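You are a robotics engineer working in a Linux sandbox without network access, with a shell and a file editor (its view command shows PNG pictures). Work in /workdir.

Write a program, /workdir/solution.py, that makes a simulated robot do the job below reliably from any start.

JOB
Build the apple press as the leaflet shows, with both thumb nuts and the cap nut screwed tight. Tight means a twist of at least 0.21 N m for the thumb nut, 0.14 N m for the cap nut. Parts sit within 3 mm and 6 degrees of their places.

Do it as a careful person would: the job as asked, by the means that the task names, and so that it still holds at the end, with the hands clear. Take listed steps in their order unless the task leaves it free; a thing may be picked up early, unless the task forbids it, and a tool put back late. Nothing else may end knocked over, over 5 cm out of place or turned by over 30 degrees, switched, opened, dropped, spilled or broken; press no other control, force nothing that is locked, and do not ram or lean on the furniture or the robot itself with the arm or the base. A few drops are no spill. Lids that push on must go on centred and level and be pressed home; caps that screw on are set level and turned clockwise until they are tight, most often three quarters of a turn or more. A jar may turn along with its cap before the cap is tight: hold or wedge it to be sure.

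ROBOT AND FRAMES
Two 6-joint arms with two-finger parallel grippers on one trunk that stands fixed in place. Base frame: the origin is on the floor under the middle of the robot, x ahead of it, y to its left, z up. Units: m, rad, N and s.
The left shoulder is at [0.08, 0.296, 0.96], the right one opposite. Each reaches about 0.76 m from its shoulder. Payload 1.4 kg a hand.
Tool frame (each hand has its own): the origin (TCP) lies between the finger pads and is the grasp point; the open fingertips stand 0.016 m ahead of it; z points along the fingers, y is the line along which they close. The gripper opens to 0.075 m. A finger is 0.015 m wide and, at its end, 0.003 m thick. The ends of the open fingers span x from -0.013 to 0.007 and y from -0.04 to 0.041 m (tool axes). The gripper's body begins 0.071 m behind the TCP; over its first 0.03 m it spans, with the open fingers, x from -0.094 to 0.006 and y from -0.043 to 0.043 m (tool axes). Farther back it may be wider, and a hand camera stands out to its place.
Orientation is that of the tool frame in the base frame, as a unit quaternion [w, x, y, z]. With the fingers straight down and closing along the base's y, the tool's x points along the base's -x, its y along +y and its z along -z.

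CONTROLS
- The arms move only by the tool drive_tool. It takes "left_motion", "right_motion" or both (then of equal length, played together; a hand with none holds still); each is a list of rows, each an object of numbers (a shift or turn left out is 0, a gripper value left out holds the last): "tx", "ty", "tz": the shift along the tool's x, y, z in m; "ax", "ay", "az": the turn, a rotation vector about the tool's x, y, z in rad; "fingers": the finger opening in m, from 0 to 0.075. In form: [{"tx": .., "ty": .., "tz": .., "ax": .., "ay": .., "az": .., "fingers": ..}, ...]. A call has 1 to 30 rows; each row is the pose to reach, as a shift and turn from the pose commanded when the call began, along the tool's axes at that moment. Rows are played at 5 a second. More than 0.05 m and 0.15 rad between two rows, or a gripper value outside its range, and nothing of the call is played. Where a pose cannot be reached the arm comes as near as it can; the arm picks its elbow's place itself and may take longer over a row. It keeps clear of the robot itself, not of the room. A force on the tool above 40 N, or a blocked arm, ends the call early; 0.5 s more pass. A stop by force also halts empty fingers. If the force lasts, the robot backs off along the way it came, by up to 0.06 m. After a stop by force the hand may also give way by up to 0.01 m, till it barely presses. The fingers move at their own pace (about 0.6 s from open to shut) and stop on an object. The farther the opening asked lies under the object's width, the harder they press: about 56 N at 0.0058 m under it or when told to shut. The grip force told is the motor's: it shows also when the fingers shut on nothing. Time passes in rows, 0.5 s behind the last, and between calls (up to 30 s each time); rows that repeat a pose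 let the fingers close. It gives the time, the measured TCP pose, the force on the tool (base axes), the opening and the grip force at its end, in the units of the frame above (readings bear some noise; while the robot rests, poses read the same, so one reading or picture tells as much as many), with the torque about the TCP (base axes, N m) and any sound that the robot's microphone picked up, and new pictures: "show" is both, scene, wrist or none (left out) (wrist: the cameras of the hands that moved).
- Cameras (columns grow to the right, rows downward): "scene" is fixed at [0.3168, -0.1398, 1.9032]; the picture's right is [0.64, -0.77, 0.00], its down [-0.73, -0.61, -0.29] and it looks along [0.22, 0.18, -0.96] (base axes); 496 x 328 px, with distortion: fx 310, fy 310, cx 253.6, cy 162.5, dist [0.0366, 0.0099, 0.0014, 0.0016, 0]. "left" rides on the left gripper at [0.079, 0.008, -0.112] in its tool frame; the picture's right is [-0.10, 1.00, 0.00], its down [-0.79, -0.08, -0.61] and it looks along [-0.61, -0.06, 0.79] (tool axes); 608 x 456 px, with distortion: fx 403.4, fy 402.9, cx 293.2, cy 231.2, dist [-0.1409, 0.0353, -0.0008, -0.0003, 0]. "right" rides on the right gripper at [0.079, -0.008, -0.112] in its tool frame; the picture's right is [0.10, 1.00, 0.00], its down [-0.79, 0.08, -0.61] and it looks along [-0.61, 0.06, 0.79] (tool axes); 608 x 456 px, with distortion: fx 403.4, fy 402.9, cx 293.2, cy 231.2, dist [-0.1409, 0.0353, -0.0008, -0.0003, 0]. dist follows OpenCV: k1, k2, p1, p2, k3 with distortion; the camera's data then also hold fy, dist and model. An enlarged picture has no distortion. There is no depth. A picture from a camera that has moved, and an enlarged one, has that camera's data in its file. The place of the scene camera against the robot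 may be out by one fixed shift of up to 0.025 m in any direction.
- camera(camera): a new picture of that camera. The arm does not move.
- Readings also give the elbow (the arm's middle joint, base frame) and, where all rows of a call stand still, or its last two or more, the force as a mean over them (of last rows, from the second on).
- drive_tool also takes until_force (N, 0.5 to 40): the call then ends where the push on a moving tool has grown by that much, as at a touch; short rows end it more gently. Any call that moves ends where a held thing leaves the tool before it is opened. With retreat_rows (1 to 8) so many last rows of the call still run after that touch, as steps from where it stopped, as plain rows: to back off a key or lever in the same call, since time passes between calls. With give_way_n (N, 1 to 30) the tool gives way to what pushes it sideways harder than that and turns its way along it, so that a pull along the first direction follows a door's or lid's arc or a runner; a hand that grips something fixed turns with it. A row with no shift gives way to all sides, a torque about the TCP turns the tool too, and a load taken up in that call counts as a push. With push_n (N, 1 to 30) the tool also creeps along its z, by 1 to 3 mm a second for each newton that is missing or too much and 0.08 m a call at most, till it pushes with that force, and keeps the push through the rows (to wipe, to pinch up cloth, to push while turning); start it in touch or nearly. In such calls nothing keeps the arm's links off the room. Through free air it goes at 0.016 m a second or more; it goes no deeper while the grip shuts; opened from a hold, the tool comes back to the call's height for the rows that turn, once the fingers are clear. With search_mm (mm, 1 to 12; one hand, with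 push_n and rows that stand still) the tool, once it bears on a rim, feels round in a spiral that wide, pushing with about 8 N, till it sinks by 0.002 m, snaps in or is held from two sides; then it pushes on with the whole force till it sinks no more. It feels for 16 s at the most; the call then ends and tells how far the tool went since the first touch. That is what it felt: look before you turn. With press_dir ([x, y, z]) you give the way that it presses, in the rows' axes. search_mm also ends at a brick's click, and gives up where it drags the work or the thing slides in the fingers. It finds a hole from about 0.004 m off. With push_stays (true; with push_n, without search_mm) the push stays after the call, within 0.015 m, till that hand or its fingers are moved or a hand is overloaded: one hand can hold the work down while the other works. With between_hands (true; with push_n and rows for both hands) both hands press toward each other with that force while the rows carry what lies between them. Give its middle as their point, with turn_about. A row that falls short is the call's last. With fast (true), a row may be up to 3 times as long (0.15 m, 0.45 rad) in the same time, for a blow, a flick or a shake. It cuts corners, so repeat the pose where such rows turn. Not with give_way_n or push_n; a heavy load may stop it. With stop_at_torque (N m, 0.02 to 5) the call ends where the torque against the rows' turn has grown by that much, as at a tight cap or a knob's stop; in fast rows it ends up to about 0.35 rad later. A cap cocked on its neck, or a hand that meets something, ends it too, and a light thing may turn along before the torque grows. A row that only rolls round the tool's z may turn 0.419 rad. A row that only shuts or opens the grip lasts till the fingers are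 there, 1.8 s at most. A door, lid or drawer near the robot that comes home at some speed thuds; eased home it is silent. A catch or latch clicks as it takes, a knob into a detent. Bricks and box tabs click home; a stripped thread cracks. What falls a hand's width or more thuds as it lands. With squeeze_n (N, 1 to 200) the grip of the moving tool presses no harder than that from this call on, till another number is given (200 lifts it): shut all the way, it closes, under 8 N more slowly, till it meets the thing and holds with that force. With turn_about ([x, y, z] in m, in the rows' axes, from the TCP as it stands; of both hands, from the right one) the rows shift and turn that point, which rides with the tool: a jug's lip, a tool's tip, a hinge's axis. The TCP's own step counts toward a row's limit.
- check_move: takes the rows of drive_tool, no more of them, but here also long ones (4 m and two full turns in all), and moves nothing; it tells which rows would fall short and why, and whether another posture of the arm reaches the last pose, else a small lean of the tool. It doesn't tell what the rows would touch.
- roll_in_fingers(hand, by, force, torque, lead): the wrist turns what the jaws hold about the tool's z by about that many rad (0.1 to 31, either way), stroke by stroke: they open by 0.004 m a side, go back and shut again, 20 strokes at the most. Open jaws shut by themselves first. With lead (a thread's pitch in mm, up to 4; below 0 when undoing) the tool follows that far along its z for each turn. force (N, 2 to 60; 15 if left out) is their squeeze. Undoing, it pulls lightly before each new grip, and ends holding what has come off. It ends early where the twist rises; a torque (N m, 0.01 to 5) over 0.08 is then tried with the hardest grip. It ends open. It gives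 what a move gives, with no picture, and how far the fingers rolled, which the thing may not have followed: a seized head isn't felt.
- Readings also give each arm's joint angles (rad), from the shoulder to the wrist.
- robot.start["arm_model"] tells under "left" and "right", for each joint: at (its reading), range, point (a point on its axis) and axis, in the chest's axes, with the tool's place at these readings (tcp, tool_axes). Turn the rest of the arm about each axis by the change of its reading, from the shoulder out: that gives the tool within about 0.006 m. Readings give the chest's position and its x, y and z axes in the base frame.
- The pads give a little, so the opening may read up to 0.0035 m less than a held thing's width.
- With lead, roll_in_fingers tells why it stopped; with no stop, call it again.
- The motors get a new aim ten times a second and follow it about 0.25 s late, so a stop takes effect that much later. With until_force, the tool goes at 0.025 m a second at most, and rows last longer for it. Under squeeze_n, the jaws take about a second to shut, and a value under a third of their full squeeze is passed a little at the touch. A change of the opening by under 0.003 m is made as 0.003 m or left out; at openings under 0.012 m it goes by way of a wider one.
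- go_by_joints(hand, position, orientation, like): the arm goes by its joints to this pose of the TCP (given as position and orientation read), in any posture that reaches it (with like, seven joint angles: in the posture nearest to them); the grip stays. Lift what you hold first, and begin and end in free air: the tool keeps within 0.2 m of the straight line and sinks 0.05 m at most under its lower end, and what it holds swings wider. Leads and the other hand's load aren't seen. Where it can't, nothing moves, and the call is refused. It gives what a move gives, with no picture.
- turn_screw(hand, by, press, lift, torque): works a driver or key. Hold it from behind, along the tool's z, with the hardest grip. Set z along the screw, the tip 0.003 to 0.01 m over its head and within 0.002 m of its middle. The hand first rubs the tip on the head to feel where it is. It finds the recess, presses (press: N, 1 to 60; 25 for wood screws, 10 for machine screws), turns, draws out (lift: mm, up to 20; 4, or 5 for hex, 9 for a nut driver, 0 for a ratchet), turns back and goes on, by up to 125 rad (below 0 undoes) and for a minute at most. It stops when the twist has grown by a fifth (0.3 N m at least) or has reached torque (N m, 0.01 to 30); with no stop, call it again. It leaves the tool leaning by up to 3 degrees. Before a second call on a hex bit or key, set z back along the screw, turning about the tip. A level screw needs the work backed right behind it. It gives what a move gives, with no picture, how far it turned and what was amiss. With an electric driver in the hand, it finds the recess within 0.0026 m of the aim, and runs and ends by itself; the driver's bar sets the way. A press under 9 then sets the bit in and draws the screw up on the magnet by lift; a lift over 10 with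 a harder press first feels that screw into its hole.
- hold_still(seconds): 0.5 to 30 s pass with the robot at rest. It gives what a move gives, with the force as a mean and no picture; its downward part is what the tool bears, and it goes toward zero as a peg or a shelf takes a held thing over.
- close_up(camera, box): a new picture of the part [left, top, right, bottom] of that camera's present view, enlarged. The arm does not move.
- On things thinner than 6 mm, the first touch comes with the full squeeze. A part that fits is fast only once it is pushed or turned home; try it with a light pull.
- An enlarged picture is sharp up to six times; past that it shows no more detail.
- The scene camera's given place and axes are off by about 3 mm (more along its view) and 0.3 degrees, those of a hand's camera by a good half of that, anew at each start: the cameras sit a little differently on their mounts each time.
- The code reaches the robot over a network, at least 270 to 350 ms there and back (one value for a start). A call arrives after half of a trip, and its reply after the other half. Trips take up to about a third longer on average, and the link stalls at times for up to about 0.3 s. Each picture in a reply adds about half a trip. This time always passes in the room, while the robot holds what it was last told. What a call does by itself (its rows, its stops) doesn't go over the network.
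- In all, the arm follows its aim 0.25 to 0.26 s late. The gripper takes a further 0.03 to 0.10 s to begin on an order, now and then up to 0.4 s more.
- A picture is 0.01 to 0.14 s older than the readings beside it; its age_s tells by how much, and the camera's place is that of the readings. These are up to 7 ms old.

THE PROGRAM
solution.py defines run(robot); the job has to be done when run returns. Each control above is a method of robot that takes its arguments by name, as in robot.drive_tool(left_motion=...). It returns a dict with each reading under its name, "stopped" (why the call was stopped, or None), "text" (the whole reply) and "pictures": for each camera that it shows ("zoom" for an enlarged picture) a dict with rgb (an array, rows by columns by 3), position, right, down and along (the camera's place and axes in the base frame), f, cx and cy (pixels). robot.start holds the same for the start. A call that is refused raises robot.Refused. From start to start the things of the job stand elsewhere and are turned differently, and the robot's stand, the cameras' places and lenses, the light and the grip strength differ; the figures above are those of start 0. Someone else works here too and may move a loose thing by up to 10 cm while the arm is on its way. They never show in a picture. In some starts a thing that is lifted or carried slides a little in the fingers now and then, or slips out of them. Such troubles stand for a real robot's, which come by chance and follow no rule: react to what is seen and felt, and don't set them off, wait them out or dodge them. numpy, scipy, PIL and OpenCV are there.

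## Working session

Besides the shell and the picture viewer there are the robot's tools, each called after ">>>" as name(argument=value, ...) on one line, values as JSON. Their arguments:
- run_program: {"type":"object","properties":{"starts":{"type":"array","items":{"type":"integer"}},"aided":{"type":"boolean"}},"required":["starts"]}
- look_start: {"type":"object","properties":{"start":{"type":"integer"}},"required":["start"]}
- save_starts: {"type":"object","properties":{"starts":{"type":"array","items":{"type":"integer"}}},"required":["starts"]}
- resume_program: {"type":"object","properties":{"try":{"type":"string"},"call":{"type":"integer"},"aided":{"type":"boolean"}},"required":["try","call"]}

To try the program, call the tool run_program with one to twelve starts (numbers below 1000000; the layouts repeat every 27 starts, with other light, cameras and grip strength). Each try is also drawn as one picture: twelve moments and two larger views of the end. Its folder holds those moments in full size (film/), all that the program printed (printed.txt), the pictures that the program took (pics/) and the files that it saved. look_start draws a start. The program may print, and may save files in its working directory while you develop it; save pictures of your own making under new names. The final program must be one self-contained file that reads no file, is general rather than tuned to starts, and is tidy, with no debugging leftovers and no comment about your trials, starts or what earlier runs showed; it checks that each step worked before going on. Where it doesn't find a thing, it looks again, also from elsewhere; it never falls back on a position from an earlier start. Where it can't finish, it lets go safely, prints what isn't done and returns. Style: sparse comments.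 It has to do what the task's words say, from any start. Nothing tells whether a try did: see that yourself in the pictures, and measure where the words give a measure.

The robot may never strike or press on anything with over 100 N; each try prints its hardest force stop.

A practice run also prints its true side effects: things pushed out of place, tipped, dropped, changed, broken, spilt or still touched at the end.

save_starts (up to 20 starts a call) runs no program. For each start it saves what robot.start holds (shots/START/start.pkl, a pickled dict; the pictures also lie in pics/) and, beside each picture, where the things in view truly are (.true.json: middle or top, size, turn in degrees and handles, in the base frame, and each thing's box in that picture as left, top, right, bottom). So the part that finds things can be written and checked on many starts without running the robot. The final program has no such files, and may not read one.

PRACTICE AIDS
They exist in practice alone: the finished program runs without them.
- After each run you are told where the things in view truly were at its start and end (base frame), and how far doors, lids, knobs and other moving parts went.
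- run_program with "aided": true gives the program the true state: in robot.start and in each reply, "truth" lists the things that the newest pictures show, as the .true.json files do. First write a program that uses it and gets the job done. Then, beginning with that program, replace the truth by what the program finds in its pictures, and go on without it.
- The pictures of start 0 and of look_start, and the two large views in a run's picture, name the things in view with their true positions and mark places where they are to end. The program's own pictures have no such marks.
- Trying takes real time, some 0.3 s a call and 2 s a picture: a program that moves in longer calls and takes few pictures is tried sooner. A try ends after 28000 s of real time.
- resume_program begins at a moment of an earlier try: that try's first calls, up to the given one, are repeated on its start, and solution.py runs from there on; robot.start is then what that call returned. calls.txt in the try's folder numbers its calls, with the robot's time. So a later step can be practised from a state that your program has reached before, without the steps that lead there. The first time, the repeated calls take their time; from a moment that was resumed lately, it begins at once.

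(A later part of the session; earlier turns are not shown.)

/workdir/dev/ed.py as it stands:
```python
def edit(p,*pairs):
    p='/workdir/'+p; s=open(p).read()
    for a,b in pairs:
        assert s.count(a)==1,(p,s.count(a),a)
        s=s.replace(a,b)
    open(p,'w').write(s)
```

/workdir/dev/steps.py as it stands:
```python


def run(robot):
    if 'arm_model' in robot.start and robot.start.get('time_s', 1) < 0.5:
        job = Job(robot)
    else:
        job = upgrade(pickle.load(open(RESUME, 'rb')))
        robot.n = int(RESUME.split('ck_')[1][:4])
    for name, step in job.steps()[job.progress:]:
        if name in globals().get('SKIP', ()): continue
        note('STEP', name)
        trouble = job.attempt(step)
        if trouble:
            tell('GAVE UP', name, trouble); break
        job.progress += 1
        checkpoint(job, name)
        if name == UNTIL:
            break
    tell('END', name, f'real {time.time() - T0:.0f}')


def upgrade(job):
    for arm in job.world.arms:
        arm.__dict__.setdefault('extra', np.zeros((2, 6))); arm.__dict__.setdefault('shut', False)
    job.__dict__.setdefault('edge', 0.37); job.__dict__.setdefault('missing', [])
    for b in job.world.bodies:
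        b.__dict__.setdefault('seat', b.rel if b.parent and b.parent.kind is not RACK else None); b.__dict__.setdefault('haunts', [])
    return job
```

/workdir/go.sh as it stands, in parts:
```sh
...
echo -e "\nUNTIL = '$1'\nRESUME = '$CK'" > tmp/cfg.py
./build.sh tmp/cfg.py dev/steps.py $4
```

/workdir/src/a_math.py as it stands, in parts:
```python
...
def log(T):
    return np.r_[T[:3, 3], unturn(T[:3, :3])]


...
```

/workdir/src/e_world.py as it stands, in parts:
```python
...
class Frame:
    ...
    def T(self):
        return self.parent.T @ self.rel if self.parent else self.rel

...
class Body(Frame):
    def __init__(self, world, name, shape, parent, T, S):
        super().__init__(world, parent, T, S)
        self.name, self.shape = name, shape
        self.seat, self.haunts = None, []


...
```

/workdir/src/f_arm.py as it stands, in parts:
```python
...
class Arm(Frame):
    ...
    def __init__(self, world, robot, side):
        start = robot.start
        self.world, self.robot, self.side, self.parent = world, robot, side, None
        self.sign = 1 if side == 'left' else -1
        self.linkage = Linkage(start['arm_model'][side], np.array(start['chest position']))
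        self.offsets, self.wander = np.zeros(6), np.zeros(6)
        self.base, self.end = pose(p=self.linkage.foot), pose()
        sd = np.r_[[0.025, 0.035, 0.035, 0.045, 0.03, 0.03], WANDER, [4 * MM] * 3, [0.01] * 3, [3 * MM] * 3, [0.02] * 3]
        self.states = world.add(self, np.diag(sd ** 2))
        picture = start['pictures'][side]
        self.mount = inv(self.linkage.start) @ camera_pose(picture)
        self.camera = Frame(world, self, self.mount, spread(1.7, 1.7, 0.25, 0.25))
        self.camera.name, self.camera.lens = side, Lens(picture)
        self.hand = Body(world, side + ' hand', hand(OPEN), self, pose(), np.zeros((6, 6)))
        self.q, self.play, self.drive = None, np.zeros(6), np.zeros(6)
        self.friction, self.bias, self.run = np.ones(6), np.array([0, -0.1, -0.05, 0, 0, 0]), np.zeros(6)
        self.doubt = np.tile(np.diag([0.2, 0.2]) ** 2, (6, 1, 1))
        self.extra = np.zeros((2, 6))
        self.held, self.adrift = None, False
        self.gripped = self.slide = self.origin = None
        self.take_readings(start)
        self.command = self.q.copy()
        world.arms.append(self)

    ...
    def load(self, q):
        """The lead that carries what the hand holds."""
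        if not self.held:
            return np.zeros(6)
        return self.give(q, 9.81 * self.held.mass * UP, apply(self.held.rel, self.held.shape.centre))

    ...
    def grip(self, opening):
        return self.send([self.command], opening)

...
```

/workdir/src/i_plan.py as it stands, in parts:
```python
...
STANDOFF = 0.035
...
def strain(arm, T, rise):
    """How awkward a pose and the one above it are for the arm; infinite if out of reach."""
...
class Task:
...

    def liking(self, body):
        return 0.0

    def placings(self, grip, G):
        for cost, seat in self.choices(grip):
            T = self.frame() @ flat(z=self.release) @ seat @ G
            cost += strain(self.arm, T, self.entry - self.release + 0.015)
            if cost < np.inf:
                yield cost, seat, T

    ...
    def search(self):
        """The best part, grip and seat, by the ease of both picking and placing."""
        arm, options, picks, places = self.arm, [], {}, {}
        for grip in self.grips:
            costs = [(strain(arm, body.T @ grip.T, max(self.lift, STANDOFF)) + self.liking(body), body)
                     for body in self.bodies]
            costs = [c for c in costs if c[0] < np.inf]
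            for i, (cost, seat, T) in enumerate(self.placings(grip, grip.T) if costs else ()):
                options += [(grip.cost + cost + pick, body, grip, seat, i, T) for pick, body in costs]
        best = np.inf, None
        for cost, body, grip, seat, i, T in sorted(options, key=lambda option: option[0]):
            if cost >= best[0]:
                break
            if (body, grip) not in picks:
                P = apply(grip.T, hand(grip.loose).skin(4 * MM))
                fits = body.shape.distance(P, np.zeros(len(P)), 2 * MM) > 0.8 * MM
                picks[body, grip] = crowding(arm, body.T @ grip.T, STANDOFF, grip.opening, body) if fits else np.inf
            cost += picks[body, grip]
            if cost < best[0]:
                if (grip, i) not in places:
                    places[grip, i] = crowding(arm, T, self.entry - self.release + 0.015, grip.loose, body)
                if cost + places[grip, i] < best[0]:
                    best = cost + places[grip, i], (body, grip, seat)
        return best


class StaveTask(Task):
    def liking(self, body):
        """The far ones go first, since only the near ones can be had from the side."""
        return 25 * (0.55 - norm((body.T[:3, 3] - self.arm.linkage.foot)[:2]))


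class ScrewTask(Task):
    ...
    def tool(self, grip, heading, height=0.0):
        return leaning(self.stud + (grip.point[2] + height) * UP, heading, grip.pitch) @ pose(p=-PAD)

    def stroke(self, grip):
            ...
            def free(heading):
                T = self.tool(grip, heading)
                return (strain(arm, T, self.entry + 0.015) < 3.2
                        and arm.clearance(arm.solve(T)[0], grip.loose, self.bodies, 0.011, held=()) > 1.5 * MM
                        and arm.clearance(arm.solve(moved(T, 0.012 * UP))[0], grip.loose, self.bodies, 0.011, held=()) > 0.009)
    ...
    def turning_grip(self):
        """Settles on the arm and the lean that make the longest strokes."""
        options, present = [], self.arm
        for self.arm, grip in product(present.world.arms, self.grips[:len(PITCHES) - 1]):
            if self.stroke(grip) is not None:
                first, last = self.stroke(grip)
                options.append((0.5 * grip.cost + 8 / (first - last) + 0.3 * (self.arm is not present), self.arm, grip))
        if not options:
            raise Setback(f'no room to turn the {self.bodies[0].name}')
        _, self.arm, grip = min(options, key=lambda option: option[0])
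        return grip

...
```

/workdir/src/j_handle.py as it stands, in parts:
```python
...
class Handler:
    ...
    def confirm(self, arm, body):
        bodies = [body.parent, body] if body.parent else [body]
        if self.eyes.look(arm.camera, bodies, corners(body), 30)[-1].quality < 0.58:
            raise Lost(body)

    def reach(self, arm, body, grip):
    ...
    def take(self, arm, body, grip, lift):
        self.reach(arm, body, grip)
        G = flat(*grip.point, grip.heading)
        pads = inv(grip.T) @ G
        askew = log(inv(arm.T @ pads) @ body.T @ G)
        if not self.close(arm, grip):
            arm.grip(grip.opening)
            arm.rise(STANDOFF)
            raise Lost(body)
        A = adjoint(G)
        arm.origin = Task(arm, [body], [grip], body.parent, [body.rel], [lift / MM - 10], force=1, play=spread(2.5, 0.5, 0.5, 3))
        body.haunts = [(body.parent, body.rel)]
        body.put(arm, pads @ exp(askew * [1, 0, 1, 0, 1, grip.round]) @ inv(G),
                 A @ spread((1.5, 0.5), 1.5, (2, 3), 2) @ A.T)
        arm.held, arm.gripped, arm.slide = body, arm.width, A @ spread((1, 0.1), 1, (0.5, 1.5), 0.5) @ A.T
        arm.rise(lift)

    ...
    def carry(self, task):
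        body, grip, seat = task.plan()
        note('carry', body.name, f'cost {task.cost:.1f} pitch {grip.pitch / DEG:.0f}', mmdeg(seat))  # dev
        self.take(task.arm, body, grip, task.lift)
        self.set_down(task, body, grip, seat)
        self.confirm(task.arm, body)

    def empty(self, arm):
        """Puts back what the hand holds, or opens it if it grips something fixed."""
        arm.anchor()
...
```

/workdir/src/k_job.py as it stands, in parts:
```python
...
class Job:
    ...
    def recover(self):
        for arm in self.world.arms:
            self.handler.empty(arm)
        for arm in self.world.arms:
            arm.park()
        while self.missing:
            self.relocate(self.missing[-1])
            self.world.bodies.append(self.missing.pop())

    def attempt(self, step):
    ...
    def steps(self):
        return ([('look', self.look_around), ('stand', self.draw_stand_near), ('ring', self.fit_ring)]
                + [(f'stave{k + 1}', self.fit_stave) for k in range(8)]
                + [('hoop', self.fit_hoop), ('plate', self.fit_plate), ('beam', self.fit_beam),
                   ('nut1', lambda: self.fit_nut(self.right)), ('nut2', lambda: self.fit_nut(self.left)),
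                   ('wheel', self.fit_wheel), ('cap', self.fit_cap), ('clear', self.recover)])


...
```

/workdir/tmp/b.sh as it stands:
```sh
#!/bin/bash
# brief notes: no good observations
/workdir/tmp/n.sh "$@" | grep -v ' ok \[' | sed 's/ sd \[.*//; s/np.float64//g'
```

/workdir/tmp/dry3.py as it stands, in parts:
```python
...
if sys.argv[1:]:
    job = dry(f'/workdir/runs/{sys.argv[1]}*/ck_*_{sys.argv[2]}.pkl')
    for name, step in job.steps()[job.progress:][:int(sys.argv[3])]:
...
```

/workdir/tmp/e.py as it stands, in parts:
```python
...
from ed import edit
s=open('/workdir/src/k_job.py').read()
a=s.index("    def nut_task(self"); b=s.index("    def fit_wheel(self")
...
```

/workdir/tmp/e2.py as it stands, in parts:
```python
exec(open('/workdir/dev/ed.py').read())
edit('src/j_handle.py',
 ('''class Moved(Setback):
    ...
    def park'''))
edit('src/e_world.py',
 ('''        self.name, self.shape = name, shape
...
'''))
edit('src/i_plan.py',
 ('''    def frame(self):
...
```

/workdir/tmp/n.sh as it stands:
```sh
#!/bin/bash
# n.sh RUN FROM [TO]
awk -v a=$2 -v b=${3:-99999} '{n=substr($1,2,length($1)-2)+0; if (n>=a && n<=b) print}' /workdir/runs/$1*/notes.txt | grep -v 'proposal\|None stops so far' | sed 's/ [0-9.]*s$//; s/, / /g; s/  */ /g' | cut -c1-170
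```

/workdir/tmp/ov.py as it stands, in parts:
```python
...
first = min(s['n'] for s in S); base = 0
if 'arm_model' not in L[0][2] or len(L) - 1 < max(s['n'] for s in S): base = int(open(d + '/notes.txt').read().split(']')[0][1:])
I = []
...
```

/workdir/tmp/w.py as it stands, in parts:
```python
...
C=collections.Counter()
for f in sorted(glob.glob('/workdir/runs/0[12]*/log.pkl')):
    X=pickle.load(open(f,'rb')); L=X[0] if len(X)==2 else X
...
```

```bash
cd /workdir; python - <<'E'
exec(open('/workdir/dev/ed.py').read())
edit('src/i_plan.py',
 ("strain(arm, T, self.entry + 0.015) < 3.2","strain(arm, T, self.entry + STANDOFF) < 3.5"),
 ("cost += strain(self.arm, T, self.entry - self.release + 0.015)","cost += strain(self.arm, T, self.entry - self.release + 0.02)"),
 ('''                options.append((0.5 * grip.cost + 8 / (first - last) + 0.3 * (self.arm is not present), self.arm, grip))''',
  '''                effort = sum(strain(self.arm, self.tool(grip, heading), STANDOFF) for heading in (first, last))
                cost = 0.5 * grip.cost + 0.15 * effort + 8 / (first - last) + 0.3 * (self.arm is not present)
                options.append((cost, self.arm, grip))'''),
 ('''    def liking(self, body):
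        return 0.0
''','''    def dislike(self, body, grip):
        """Grips like those that have failed on this part are put last."""
        return sum(1.0 * (grip.pitch == old.pitch) + 1.0 * (grip.heading == old.heading) for old in body.tried)
'''),
 ("+ self.liking(body), body)","+ self.dislike(body, grip), body)"),
 ('''    def liking(self, body):
        """The far''','''    def dislike(self, body, grip):
        """The far'''),
 ("return 25 * (0.55 -","return super().dislike(body, grip) + 25 * (0.55 -"))
edit('src/e_world.py',("self.seat, self.haunts = None, []","self.seat, self.haunts, self.tried = None, [], []"))
edit('src/j_handle.py',('''        self.reach(arm, body, grip)
        G = flat''','''        body.tried.append(grip)
        self.reach(arm, body, grip)
        G = flat'''),
 ('''        self.confirm(task.arm, body)

    def empty''','''        self.confirm(task.arm, body)
        body.tried.clear()

    def empty'''))
edit('src/k_job.py',('''            self.world.bodies.append(self.missing.pop())
''','''            self.missing[-1].tried.clear()
            self.world.bodies.append(self.missing.pop())
'''))
edit('dev/steps.py',("b.__dict__.setdefault('haunts', [])","b.__dict__.setdefault('haunts', []); b.__dict__.setdefault('tried', [])"))
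E
./go.sh clear; for r in 024_start3 024_start0; do python tmp/dry3.py $r look 18 2>&1 | grep  'screw\|plan\|Error\|Setback\|carry' | cut -c1-120 | tail -9; done
```

```text
[148] 0s plan right plate cost 0.1 pitch 32 width 26.3 [0.    0.    0.062]
[163] 0s plan left beam cost 0.2 pitch 32 width 15.8 [0.    0.    0.034]
[177] 0s screw right thumb nut pitch 25 82.39327540663119 -27.60672459336881
[192] 0s screw right thumb nut pitch 40 92.39327540663119 -37.60672459336881
[210] 0s screw right thumb nut pitch 48 79.2896193043441 9.289619304344106
[225] 0s screw left thumb nut pitch 40 41.5023602107236 -88.4976397892764
[244] 0s plan right wheel cost 1.0 pitch 32 width 32.0 [0.    0.    0.013]
[261] 0s screw right cap nut pitch 40 71.80007742403153 1.8000774240315327
[276] 0s screw right cap nut pitch 55 91.80007742403154 -18.19992257596847
[149] 0s plan right plate cost 0.2 pitch 32 width 26.3 [0.    0.    0.062]
[164] 0s plan left beam cost 0.6 pitch 40 width 15.8 [0.    0.    0.034]
[178] 0s screw right thumb nut pitch 32 84.04568801867582 -25.954311981324174
[193] 0s screw right thumb nut pitch 40 94.04568801867583 -35.954311981324174
[211] 0s screw left thumb nut pitch 40 43.016872309550905 -86.9831276904491
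[226] 0s screw left thumb nut pitch 32 43.016872309550905 -86.9831276904491
[244] 0s plan right wheel cost 1.1 pitch 40 width 32.0 [0.    0.    0.013]
[261] 0s screw right cap nut pitch 48 83.10294180522317 -6.8970581947768235
[276] 0s screw left cap nut pitch 55 32.33516591413452 -97.66483408586548
```

>>> run_program(starts=[28,34,43,47], aided=true)

```text
start 28: the program ran to its end; ended at 1557 s after 730 calls; force stops 0; side effects: none; picture: runs/034_start28/film.png
truly, at the start (base frame, m): press stand middle [0.64, -0.041, 0.846], turned -93.0 degrees; socket ring middle [0.674, -0.285, 0.75], turned -91.0 degrees; oak stave middle [0.418, 0.318, 0.805], turned -71.0 degrees; oak stave middle [0.484, 0.341, 0.805], turned -71.0 degrees; oak stave middle [0.434, 0.271, 0.805], turned -71.0 degrees; oak stave middle [0.5, 0.294, 0.805], turned -71.0 degrees; oak stave middle [0.516, 0.246, 0.805], turned -71.0 degrees; oak stave middle [0.45, 0.224, 0.805], turned -71.0 degrees; oak stave middle [0.466, 0.176, 0.805], turned -71.0 degrees; oak stave middle [0.533, 0.199, 0.805], turned -71.0 degrees; basket hoop middle [0.693, -0.454, 0.753], turned -115.0 degrees; pressing plate middle [0.455, -0.164, 0.774], turned -94.0 degrees; press beam middle [0.648, 0.222, 0.808], turned -91.0 degrees; hand wheel middle [0.44, -0.404, 0.747], turned -79.0 degrees; thumb nut middle [0.567, -0.234, 0.748], turned -100.0 degrees; thumb nut middle [0.539, -0.29, 0.748], turned -110.0 degrees
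truly, at the end (base frame, m): press stand middle [0.514, -0.016, 0.846], turned -97.0 degrees; socket ring middle [0.525, -0.017, 0.79], turned -52.0 degrees; oak stave middle [0.49, 0.028, 0.835], turned -52.0 degrees; oak stave middle [0.57, 0.018, 0.835], turned -142.0 degrees; oak stave middle [0.468, -0.01, 0.835], turned 173.0 degrees; oak stave middle [0.519, -0.072, 0.835], turned -97.0 degrees; oak stave middle [0.581, -0.024, 0.835], turned -7.0 degrees; oak stave middle [0.531, 0.04, 0.835], turned -96.0 degrees; oak stave middle [0.48, -0.052, 0.835], turned -141.0 degrees; oak stave middle [0.56, -0.062, 0.835], turned -51.0 degrees; basket hoop middle [0.525, -0.017, 0.887], turned -96.0 degrees; pressing plate middle [0.526, -0.017, 0.835], turned -86.0 degrees; press beam middle [0.525, -0.017, 0.943], turned -97.0 degrees; hand wheel middle [0.525, -0.016, 0.982], turned -7.0 degrees; thumb nut middle [0.537, 0.08, 0.951], turned 81.0 degrees; thumb nut middle [0.514, -0.115, 0.951], turned 56.0 degrees
[67] 134s   placed ring [-0.4, -0.2, -0.0, -0.3, 0.1, -0.0]
[88] 178s   placed stave [-0.6, -0.5, -0.3, -0.1, 0.0, -0.3]
[116] 233s   placed stave [-0.6, 0.3, -0.0, -0.1, -0.1, -0.3]
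[142] 283s   placed stave [-0.8, 0.6, -0.3, 0.3, -0.0, 0.7]
[167] 342s   placed stave [0.0, -0.6, -0.2, -0.2, -0.6, -2.8]
[196] 401s   placed stave [-0.1, 0.1, -0.1, 0.2, -0.1, 0.3]
[221] 444s   placed stave [0.1, -0.2, -0.3, -0.6, -0.3, 0.2]
[243] 489s   placed stave [0.3, -0.6, -0.4, 0.1, -0.2, -0.1]
[264] 527s   placed stave [-0.3, -0.6, 0.0, -0.1, 0.0, -0.2]
[305] 605s   placed hoop [1.7, 1.0, 0.1, 0.3, 0.2, 0.1]
[311] 621s SETBACK the fingers met something at the plate take
[342] 682s   placed plate [0.4, 0.3, 0.7, 0.9, 1.3, -0.0]
[374] 744s   placed beam [-0.7, -0.6, 0.4, -0.1, -0.0, -0.1]
[462] 998s SETBACK the thumb nut does not get tight drive
[620] 1382s   placed wheel [0.4, -0.4, -0.2, -0.4, -0.1, 0.2]
[645] 1440s SETBACK the cap nut is not where it was reach
[662] 1462s SETBACK the cap nut is lost recover
[679] 1485s SETBACK the cap nut is lost recover
[695] 1507s SETBACK the cap nut is lost recover
[712] 1530s SETBACK the cap nut is lost recover
[730] 1554s SETBACK the cap nut is lost recover
[730] 1554s GAVE UP cap the cap nut is lost
[730] 1554s END cap real 3757

start 34: the program ran to its end; ended at 1519 s after 647 calls; force stops 0; side effects: none; picture: runs/034_start34/film.png
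truly, at the start (base frame, m): press stand middle [0.603, -0.019, 0.846], turned -90.0 degrees; socket ring middle [0.667, -0.221, 0.75], turned -90.0 degrees; oak stave middle [0.448, 0.339, 0.805], turned -91.0 degrees; oak stave middle [0.518, 0.338, 0.805], turned -91.0 degrees; oak stave middle [0.447, 0.289, 0.805], turned -91.0 degrees; oak stave middle [0.517, 0.288, 0.805], turned -91.0 degrees; oak stave middle [0.516, 0.238, 0.805], turned -91.0 degrees; oak stave middle [0.446, 0.239, 0.805], turned -91.0 degrees; oak stave middle [0.445, 0.189, 0.805], turned -91.0 degrees; oak stave middle [0.515, 0.188, 0.805], turned -91.0 degrees; basket hoop middle [0.689, -0.433, 0.753], turned -134.0 degrees; pressing plate middle [0.42, -0.169, 0.774], turned -104.0 degrees; press beam middle [0.672, 0.259, 0.808], turned -121.0 degrees; hand wheel middle [0.442, -0.361, 0.747], turned -75.0 degrees; thumb nut middle [0.555, -0.214, 0.748], turned -88.0 degrees; thumb nut middle [0.553, -0.287, 0.748], turned -97.0 degrees
truly, at the end (base frame, m): press stand middle [0.498, -0.003, 0.846], turned -92.0 degrees; socket ring middle [0.509, -0.003, 0.79], turned -47.0 degrees; oak stave middle [0.452, -0.001, 0.835], turned 179.0 degrees; oak stave middle [0.507, -0.059, 0.835], turned -91.0 degrees; oak stave middle [0.47, 0.038, 0.835], turned -47.0 degrees; oak stave middle [0.566, -0.004, 0.835], turned -2.0 degrees; oak stave middle [0.511, 0.054, 0.835], turned -92.0 degrees; oak stave middle [0.468, -0.042, 0.835], turned -136.0 degrees; oak stave middle [0.548, -0.044, 0.835], turned -47.0 degrees; basket hoop middle [0.509, -0.004, 0.887], turned -92.0 degrees; pressing plate middle [0.509, -0.004, 0.835], turned -91.0 degrees; press beam middle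 [0.509, -0.004, 0.943], turned -92.0 degrees; hand wheel middle [0.509, -0.004, 0.982], turned 5.0 degrees; thumb nut middle [0.512, 0.095, 0.951], turned 75.0 degrees; thumb nut middle [0.507, -0.101, 0.951], turned 87.0 degrees; cap nut middle [0.509, -0.004, 1.001], turned 124.0 degrees
[47] 100s SETBACK the ring is not where it was reach
[77] 167s   placed ring [0.3, 0.3, 0.0, -0.3, 0.1, 0.0]
[99] 215s   placed stave [-0.3, -0.2, -0.6, -0.1, 0.0, -0.1]
[126] 266s   placed stave [-0.6, 0.1, 0.0, -0.0, -0.2, -0.1]
[152] 318s   placed stave [-0.9, 0.0, -0.6, 0.1, -0.1, 0.2]
[189] 386s   placed stave [0.3, -0.2, -0.2, -0.1, -0.2, 1.3]
[212] 432s   placed stave [-0.0, -0.2, -0.1, -0.0, -0.2, 0.6]
REFUSED go_by_joints it found no way there; nothing moved
[240] 491s   placed stave [-0.0, -0.4, -0.2, -0.8, -0.2, 0.1]
[264] 540s   placed stave [-0.0, -0.4, -0.2, 0.2, -0.2, 0.6]
[285] 588s   placed stave [-0.3, -0.3, -0.4, 0.2, -0.1, 0.3]
[327] 669s   placed hoop [-0.7, 0.2, 0.0, -0.4, 0.1, -0.3]
[351] 718s   placed plate [0.2, -0.7, 1.7, 0.1, -0.9, -0.0]
[380] 776s   placed beam [-0.1, -0.8, 0.0, 0.4, 0.0, 0.1]
[579] 1308s   placed wheel [-0.5, 0.5, -0.3, -0.1, -0.1, -0.1]
[647] 1519s END clear real 3765

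start 43: the program ran to its end; ended at 1066 s after 578 calls; force stops 0; side effects: none; picture: runs/034_start43/film.png
truly, at the start (base frame, m): press stand middle [0.563, -0.041, 0.846], turned -81.0 degrees; socket ring middle [0.655, -0.299, 0.75], turned -82.0 degrees; oak stave middle [0.471, 0.349, 0.805], turned -98.0 degrees; oak stave middle [0.541, 0.34, 0.805], turned -98.0 degrees; oak stave middle [0.465, 0.299, 0.805], turned -98.0 degrees; oak stave middle [0.534, 0.29, 0.805], turned -98.0 degrees; oak stave middle [0.527, 0.241, 0.805], turned -98.0 degrees; oak stave middle [0.458, 0.25, 0.805], turned -98.0 degrees; oak stave middle [0.451, 0.2, 0.805], turned -98.0 degrees; oak stave middle [0.521, 0.191, 0.805], turned -98.0 degrees; basket hoop middle [0.742, -0.474, 0.753], turned -97.0 degrees; pressing plate middle [0.438, -0.25, 0.774], turned -84.0 degrees; press beam middle [0.646, 0.254, 0.808], turned -93.0 degrees; hand wheel middle [0.438, -0.393, 0.747], turned -74.0 degrees; thumb nut middle [0.536, -0.238, 0.748], turned -93.0 degrees; thumb nut middle [0.528, -0.285, 0.748], turned -98.0 degrees
truly, at the end (base frame, m): press stand middle [0.503, -0.015, 0.846], turned -97.0 degrees; socket ring middle [0.514, -0.016, 0.79], turned -52.0 degrees; oak stave middle [0.466, 0.35, 0.821], turned -77.0 degrees; oak stave middle [0.55, -0.06, 0.835], turned 129.0 degrees; oak stave middle [0.469, -0.051, 0.835], turned -141.0 degrees; oak stave middle [0.57, -0.022, 0.835], turned 174.0 degrees; oak stave middle [0.543, 0.293, 0.773], turned 38.0 degrees; oak stave middle [0.457, -0.009, 0.835], turned 174.0 degrees; oak stave middle [0.52, 0.041, 0.835], turned -96.0 degrees; oak stave middle [0.508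, -0.073, 0.835], turned -97.0 degrees; basket hoop middle [0.742, -0.474, 0.753], turned -97.0 degrees; pressing plate middle [0.438, -0.25, 0.774], turned -84.0 degrees; press beam middle [0.646, 0.254, 0.808], turned -93.0 degrees; hand wheel middle [0.438, -0.393, 0.747], turned -74.0 degrees; thumb nut middle [0.536, -0.238, 0.748], turned -93.0 degrees; thumb nut middle [0.528, -0.285, 0.748], turned -98.0 degrees
[65] 135s   placed ring [0.1, -0.0, 0.0, -0.2, -0.1, 0.2]
[90] 197s   placed stave [0.1, 0.3, 0.1, 0.1, -0.0, 0.1]
[117] 256s   placed stave [0.3, -0.1, 0.4, 0.3, -0.5, -0.1]
[142] 304s   placed stave [0.1, -0.3, -0.6, -0.4, -0.3, 1.5]
[222] 440s SETBACK the stave does not go in fit
[346] 653s SETBACK the stave jams fit
[378] 725s   placed stave [0.6, 0.2, -0.3, 0.2, -0.3, -1.0]
[380] 732s SETBACK the stave is not where it was reach
[415] 791s   placed stave [0.8, 0.2, 3.3, -0.2, -0.1, -1.5]
[417] 795s SETBACK the stave is not where it was reach
REFUSED go_by_joints it found no way there; nothing moved
REFUSED go_by_joints it found no way there; nothing moved
[448] 852s   placed stave [0.6, -0.2, 1.7, 0.0, -0.2, -0.3]
REFUSED go_by_joints it found no way there; nothing moved
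[471] 893s   placed stave [-0.2, -0.0, -0.7, -0.3, 0.1, -0.1]
[493] 937s   placed stave [0.1, -0.4, -0.2, 0.0, -0.1, -0.0]
[496] 951s SETBACK the stave is not where it was reach
[513] 975s SETBACK the stave is lost recover
[530] 1002s SETBACK the stave is not where it was reach
[546] 1022s SETBACK the stave is lost recover
[562] 1042s SETBACK the stave is lost recover
[578] 1063s SETBACK the stave is lost recover
[578] 1063s GAVE UP stave8 the stave is lost
[578] 1063s END stave8 real 2364

start 47: the program ran to its end; ended at 1336 s after 598 calls; force stops 0; side effects: none; picture: runs/034_start47/film.png
truly, at the start (base frame, m): press stand middle [0.653, -0.043, 0.846], turned -93.0 degrees; socket ring middle [0.68, -0.282, 0.75], turned -67.0 degrees; oak stave middle [0.446, 0.291, 0.805], turned -73.0 degrees; oak stave middle [0.513, 0.311, 0.805], turned -73.0 degrees; oak stave middle [0.461, 0.243, 0.805], turned -73.0 degrees; oak stave middle [0.528, 0.264, 0.805], turned -73.0 degrees; oak stave middle [0.542, 0.216, 0.805], turned -73.0 degrees; oak stave middle [0.475, 0.195, 0.805], turned -73.0 degrees; oak stave middle [0.49, 0.148, 0.805], turned -73.0 degrees; oak stave middle [0.557, 0.168, 0.805], turned -73.0 degrees; basket hoop middle [0.661, -0.478, 0.753], turned -94.0 degrees; pressing plate middle [0.444, -0.165, 0.774], turned -82.0 degrees; press beam middle [0.681, 0.222, 0.808], turned -107.0 degrees; hand wheel middle [0.436, -0.394, 0.747], turned -72.0 degrees; thumb nut middle [0.544, -0.25, 0.748], turned -58.0 degrees; thumb nut middle [0.425, -0.279, 0.748], turned -88.0 degrees
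truly, at the end (base frame, m): press stand middle [0.493, -0.011, 0.846], turned -96.0 degrees; socket ring middle [0.504, -0.011, 0.79], turned -51.0 degrees; oak stave middle [0.468, 0.032, 0.835], turned -51.0 degrees; oak stave middle [0.549, 0.025, 0.835], turned -141.0 degrees; oak stave middle [0.448, -0.005, 0.835], turned 174.0 degrees; oak stave middle [0.499, -0.068, 0.835], turned -96.0 degrees; oak stave middle [0.561, -0.017, 0.835], turned -5.0 degrees; oak stave middle [0.51, 0.045, 0.835], turned -96.0 degrees; oak stave middle [0.46, -0.047, 0.835], turned -141.0 degrees; oak stave middle [0.54, -0.055, 0.835], turned -51.0 degrees; basket hoop middle [0.505, -0.012, 0.887], turned -6.0 degrees; pressing plate middle [0.504, -0.012, 0.835], turned -73.0 degrees; press beam middle [0.505, -0.012, 0.943], turned -96.0 degrees; hand wheel middle [0.504, -0.013, 0.982], turned -6.0 degrees; thumb nut middle [0.495, -0.109, 0.951], turned 120.0 degrees; thumb nut middle [0.515, 0.086, 0.951], turned 59.0 degrees
[79] 160s   placed ring [0.2, -0.7, -0.0, -0.2, -0.2, -0.0]
[103] 208s   placed stave [-0.5, -0.1, -0.7, -0.3, 0.4, -0.1]
[130] 264s   placed stave [-0.5, -0.3, 0.1, -0.1, -0.1, 0.5]
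[155] 312s   placed stave [-0.4, 0.1, -0.2, 0.4, -0.1, 0.4]
[178] 355s   placed stave [0.3, 0.1, -0.4, 0.1, -0.2, -0.2]
[207] 412s   placed stave [-0.6, 0.1, -0.1, 0.1, -0.1, 0.8]
[236] 463s   placed stave [-0.1, -0.2, -0.3, -0.5, 0.0, 0.5]
[258] 508s   placed stave [0.3, -0.5, 0.0, 0.2, -0.4, 0.1]
[282] 551s   placed stave [-0.1, -0.1, 0.3, 0.1, -0.0, 0.2]
[320] 625s   placed hoop [-0.7, -0.3, -0.3, 0.1, -0.0, -0.1]
[346] 678s   placed plate [-1.0, 1.0, 1.2, 1.3, -0.0, -0.0]
[379] 740s   placed beam [0.5, -0.3, 0.3, 0.1, -0.0, -0.1]
[453] 956s SETBACK no free way reach
[565] 1251s   placed wheel [-0.1, 0.4, -0.1, -0.2, 0.0, 0.2]
[567] 1259s SETBACK the cap nut is not where it was reach
[574] 1278s SETBACK the cap nut is not where it was reach
[580] 1292s SETBACK the cap nut is not where it was reach
[586] 1306s SETBACK the cap nut is not where it was reach
[592] 1321s SETBACK the cap nut is not where it was reach
[598] 1335s SETBACK the cap nut is not where it was reach
[598] 1335s GAVE UP cap the cap nut is not where it was
[598] 1335s END cap real 3325
```

```bash
cd /workdir; tmp/b.sh 034_start34 380 | grep -v 'trim\|nudge\|error\|stand by' | cut -c1-150 | awk '/spin/{n++; if(n%6) next} {print}'
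```

```text
[380] 776s placed beam [-0.1 -0.8 0.0 0.4 0.0 0.1]
[380] 776s STEP nut1
[380] 776s screw right thumb nut pitch 32 79.02381149496355 -30.976188505036443
[386] 794s reach miss [0.8 0.9 2.1] [0.2 -0.5 0.0]
[387] 796s closed 28.5 of 29.5 52.7
[401] 828s swung to 3.0 1 [-0.3 -0.4 7.2 0.2 0.2 0.4]
[402] 831s twist 110 109 None [0.03 0.14 0.11]
[403] 833s swung to 18.0 0.0 [0.1 1.8 8.8 0.2 -0.2 -108.6]
[406] 839s screw right thumb nut pitch 40 89.02381149496355 -40.97618850503645
[410] 853s reach miss [0.8 1. 2.9] [0.0 -0.2 -0.3]
[411] 855s reach miss [0.2 1. 0.3] [0.1 -0.2 -0.3]
[419] 889s spin 4.9 [ 5.7 -1. 0.8] real 16
[425] 922s spin 1.7 [ 2.4 -2.2 0.4] real 19
[427] 929s closed 29.1 of 29.5 53.1
[428] 934s twist 130 129 None [0.02 0.18 0.1]
[431] 940s closed 28.5 of 29.5 52.8
[432] 945s twist 130 129 None [-0.08 0.32 0.12]
[435] 951s closed 29.1 of 29.5 52.9
[436] 956s twist 130 129 None [-0.02 0.21 0.12]
[439] 962s closed 28.5 of 29.5 52.9
[440] 968s twist 130 129 None [-0.06 0.27 0.14]
[443] 974s closed 28.8 of 29.5 52.8
[444] 980s twist 130 129 None [0.08 0.11 0.14]
[447] 986s closed 28.8 of 29.5 53.0
[448] 991s twist 130 129 None [-0.01 0.12 0.15]
[451] 998s closed 28.5 of 29.5 52.5
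[452] 1000s drive_tool: stopped in row 5 (right hand): the torque grew by the amount asked; the commanded pose is now the measured one stopped in row 
[452] 1000s twist 130 31 stopped in row 5 (right hand): the torque grew by the amount asked; the commanded pose is now the measured one [0.13 0.08 -0.
[456] 1006s closed 28.5 of 29.5 52.9
[457] 1008s drive_tool: stopped in row 4 (right hand): the torque grew by the amount asked; the commanded pose is now the measured one stopped in row 
[457] 1008s twist 130 4 stopped in row 4 (right hand): the torque grew by the amount asked; the commanded pose is now the measured one [-0.04 -0.14 -0
[462] 1013s STEP nut2
[462] 1013s screw right thumb nut pitch 48 76.20811853784845 16.208118537848456
[467] 1029s reach miss [-0.6 0.3 0. ] [-0.2 0.2 -0.1]
[468] 1030s closed 29.1 of 29.5 53.3
[480] 1054s swung to 3.0 1 [0.3 0.3 7.8 -0.0 0.0 -0.0]
[481] 1057s twist 60 59 None [-0.03 0.04 0.11]
[482] 1059s swung to 18.0 0.0 [-0.3 1.5 9.8 0.3 0.4 -59.2]
[486] 1066s screw left thumb nut pitch 48 40.67924899410053 -89.32075100589948
[493] 1084s reach miss [ 0. -0.2 -0.8] [-0.2 0.2 0.3]
[500] 1113s spin 6.0 [ 7.5 -5.4 1.9] real 17
[506] 1146s spin 2.7 [ 6.6 -4.8 2.2] real 16
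[510] 1164s closed 28.5 of 29.5 52.2
[511] 1169s twist 130 129 None [0.17 0.18 0.12]
[514] 1175s closed 28.8 of 29.5 53.3
[515] 1180s twist 130 129 None [0.13 0.08 0.12]
[518] 1186s closed 28.5 of 29.5 52.8
[519] 1191s twist 130 129 None [0.21 0.13 0.08]
[522] 1197s closed 28.5 of 29.5 53.6
[523] 1202s drive_tool: stopped in row 12 (left hand): the torque grew by the amount asked; the commanded pose is now the measured one stopped in row 
[523] 1202s twist 130 118 stopped in row 12 (left hand): the torque grew by the amount asked; the commanded pose is now the measured one [-0.03 -0.2 -
[527] 1208s closed 29.1 of 29.5 52.9
[528] 1215s drive_tool: stopped in row 18 (left hand): the torque grew by the amount asked; the commanded pose is now the measured one stopped in row 
[528] 1215s twist 130 123 stopped in row 18 (left hand): the torque grew by the amount asked; the commanded pose is now the measured one [0.09 0.07 -0
[532] 1222s closed 28.8 of 29.5 52.9
[533] 1225s drive_tool: stopped in row 6 (left hand): the torque grew by the amount asked; the commanded pose is now the measured one stopped in row 6
[533] 1225s twist 130 25 stopped in row 6 (left hand): the torque grew by the amount asked; the commanded pose is now the measured one [-0.06 -0.1 -0.
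[538] 1230s STEP wheel
[538] 1230s plan right wheel cost 1.0 pitch 40 width 32.0 [0. 0. 0.013]
[544] 1244s reach miss [0.8 0.6 1.9] [-0.3 -0.4 -0.1]
[545] 1245s closed 30.7 of 32.0 53.3
[563] 1283s swung to 13.2 0.5 [0.2 -0.4 8.2 1.0 0.9 -0.2]
[573] 1300s swung to 3.0 0.5 [0.5 -0.5 2.3 1.0 0.1 -0.1]
[574] 1302s lowered to 0.0 4 [-0.6 0.5 -1.3 0.0 0.1 -0.2] [6.9 2.7 4.5]
[579] 1308s placed wheel [-0.5 0.5 -0.3 -0.1 -0.1 -0.1]
[579] 1308s STEP cap
[579] 1308s screw right cap nut pitch 48 78.59002622615955 -11.409973773840452
[582] 1321s reach miss [-1.8 -0.1 1.3] [0.1 0.0 0.0]
[583] 1323s closed 26.2 of 26.2 52.7
[595] 1352s swung to 1.2 1 [0.3 0.5 7.7 -0.1 -0.0 0.1]
[596] 1355s twist 90 89 None [0.0 0.1 0.13]
[597] 1357s swung to 16.2 0.0 [-0.3 1.9 7.6 -0.0 0.7 -89.0]
[600] 1362s screw right cap nut pitch 55 88.59002622615955 -21.409973773840452
[602] 1368s see right f1277 beam: n=59 q=0.39 s=2.4 BAD [-2.1 -1.1 1.9 0.2 0.1 0.2]
[603] 1372s reach miss [-0.9 0.5 1.7] [0.0 -0.2 -0.2]
[605] 1372s see right f1093 wheel: n=414 q=0.36 s=2.3 BAD [0.9 0.1 0.3 -0.2 -0.2 0.2]
[608] 1390s spin 6.8 [ 5.4 -0.6 1.1] real 18
[614] 1420s spin 4.5 [ 6.5 -0.9 1.8] real 17
[620] 1450s spin 2.2 [ 4.8 -1.3 2.4] real 14
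[624] 1466s closed 25.9 of 26.2 52.8
[625] 1471s twist 110 110 None [-0.01 0.11 0.11]
[628] 1477s closed 25.9 of 26.2 52.9
[629] 1482s twist 110 109 None [0.06 0.09 0.09]
[632] 1488s closed 25.9 of 26.2 53.6
[633] 1491s drive_tool: stopped in row 8 (right hand): the torque grew by the amount asked; the commanded pose is now the measured one stopped in row 
[633] 1491s twist 110 76 stopped in row 8 (right hand): the torque grew by the amount asked; the commanded pose is now the measured one [0.0 0.09 -0.2
[637] 1498s closed 26.2 of 26.2 52.4
[638] 1500s drive_tool: stopped in row 4 (right hand): the torque grew by the amount asked; the commanded pose is now the measured one stopped in row 
[638] 1500s twist 110 9 stopped in row 4 (right hand): the torque grew by the amount asked; the commanded pose is now the measured one [-0.01 -0.12 -0
[644] 1506s STEP clear
[647] 1519s END clear real 3765
```

View /workdir/runs/034_start34/film.png

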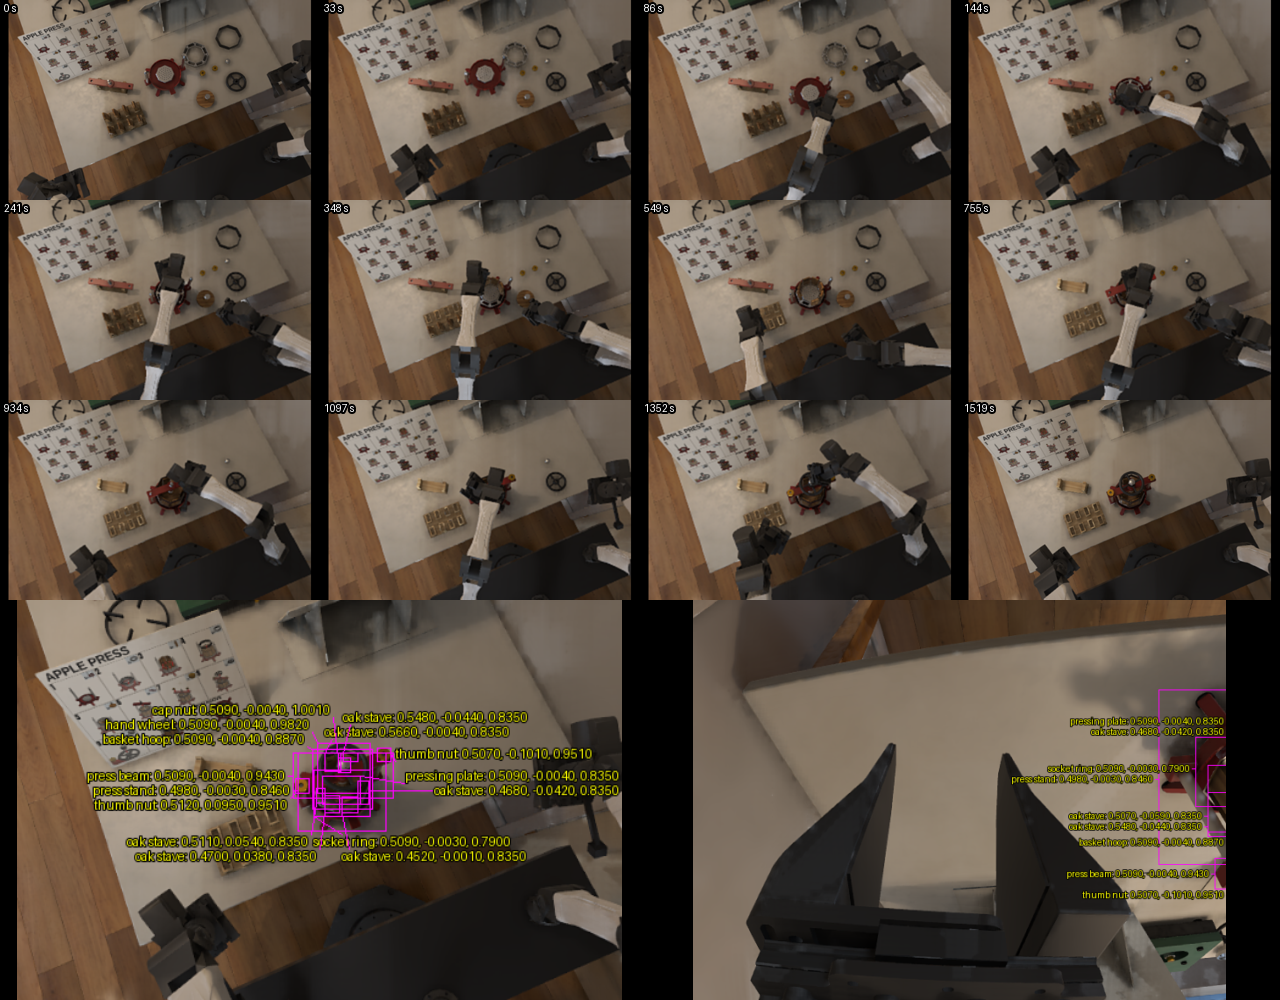

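```bash
cd /workdir; cat > tmp/tr.py <<'E'
# tr.py RUN lo hi name : changes in the true state of things
import pickle,glob,sys
d=sorted(glob.glob(f'/workdir/runs/{sys.argv[1]}*'))[0]; L,M=pickle.load(open(d+'/log.pkl','rb'))
base=0 if 'arm_model' in L[0][2] and L[0][2].get('time_s',1)<.5 else int(open(d+'/notes.txt').read().split(']')[0][1:])
last=None
for n in range(int(sys.argv[2]),min(int(sys.argv[3])+1,len(L)+base)):
    name,k,r,t=L[n-base]; T=r.get('truth')
    if T is None: continue
    if isinstance(T,dict): T=T.get('things',T)
    cur=[(x['name'][-5:],*[round(c*1000) for c in x['centre']],int(x['yaw']),x.get('tilt')) for x in T if any(w in x['name'] for w in sys.argv[4].split(','))]
    if cur!=last: print(n,name[:6],str(cur).replace("'",'').replace(',',''))
    last=cur
E
python tmp/tr.py 034_start34 400 462 thumb | cut -c1-120 | head -50; python tmp/tr.py 034_start34 574 647 cap,wheel | cut -c1-120
```

```text
400 drive_ [(b nut 555 -214 748 -88 0) (b nut 506 -101 973 -16 1)]
401 drive_ [(b nut 555 -214 748 -88 0) (b nut 507 -101 960 -16 0)]
402 drive_ [(b nut 555 -214 748 -88 0) (b nut 507 -101 960 -123 0)]
405 drive_ [(b nut 555 -214 748 -88 0) (b nut 507 -101 960 -124 0)]
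414 drive_ [(b nut 555 -214 748 -88 0) (b nut 507 -101 959 141 0)]
415 drive_ [(b nut 555 -214 748 -88 0) (b nut 507 -101 959 47 0)]
416 drive_ [(b nut 555 -214 748 -88 0) (b nut 507 -101 958 -54 0)]
417 drive_ [(b nut 555 -214 748 -88 0) (b nut 507 -101 958 -151 0)]
418 drive_ [(b nut 555 -214 748 -88 0) (b nut 507 -101 958 111 0)]
419 drive_ [(b nut 555 -214 748 -88 0) (b nut 507 -101 957 12 0)]
420 drive_ [(b nut 555 -214 748 -88 0) (b nut 507 -101 957 -88 0)]
421 drive_ [(b nut 555 -214 748 -88 0) (b nut 507 -101 956 170 0)]
422 drive_ [(b nut 555 -214 748 -88 0) (b nut 507 -101 956 77 0)]
423 drive_ [(b nut 555 -214 748 -88 0) (b nut 507 -101 955 -19 0)]
424 drive_ [(b nut 555 -214 748 -88 0) (b nut 507 -101 955 -118 0)]
425 drive_ [(b nut 555 -214 748 -88 0) (b nut 507 -101 955 145 0)]
426 drive_ [(b nut 555 -214 748 -88 0) (b nut 507 -101 954 46 0)]
428 drive_ [(b nut 555 -214 748 -88 0) (b nut 507 -101 954 -82 0)]
430 drive_ [(b nut 555 -214 748 -88 0) (b nut 507 -101 954 -64 0)]
431 drive_ [(b nut 555 -214 748 -88 0) (b nut 507 -101 954 -63 0)]
432 drive_ [(b nut 555 -214 748 -88 0) (b nut 507 -101 953 169 0)]
434 drive_ [(b nut 555 -214 748 -88 0) (b nut 507 -101 953 -168 0)]
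436 drive_ [(b nut 555 -214 748 -88 0) (b nut 507 -101 953 64 0)]
438 drive_ [(b nut 555 -214 748 -88 0) (b nut 507 -101 953 89 0)]
440 drive_ [(b nut 555 -214 748 -88 0) (b nut 507 -101 952 -39 0)]
442 drive_ [(b nut 555 -214 748 -88 0) (b nut 507 -101 952 -21 0)]
444 drive_ [(b nut 555 -214 748 -88 0) (b nut 507 -101 952 -151 0)]
446 drive_ [(b nut 555 -214 748 -88 0) (b nut 507 -101 952 -131 0)]
447 drive_ [(b nut 555 -214 748 -88 0) (b nut 507 -102 952 -130 0)]
448 drive_ [(b nut 555 -214 748 -88 0) (b nut 507 -102 952 103 0)]
450 drive_ [(b nut 555 -214 748 -88 0) (b nut 507 -102 952 122 0)]
452 drive_ [(b nut 555 -214 748 -88 0) (b nut 507 -102 951 91 0)]
457 drive_ [(b nut 555 -214 748 -88 0) (b nut 507 -102 951 86 0)]
574 drive_ [(wheel 508 -4 982 -2 0)]
606 drive_ [(wheel 509 -4 982 4 0)]
607 drive_ [(wheel 509 -4 982 6 0)]
614 drive_ [(wheel 509 -4 982 5 0)]
615 drive_ [(wheel 509 -4 982 6 0)]
621 drive_ [(wheel 509 -4 982 5 0)]
623 drive_ [(wheel 509 -4 982 3 0)]
627 drive_ [(wheel 509 -4 982 4 0)]
631 drive_ [(wheel 509 -4 982 6 0)]
636 drive_ [(wheel 509 -4 982 5 0)]
```

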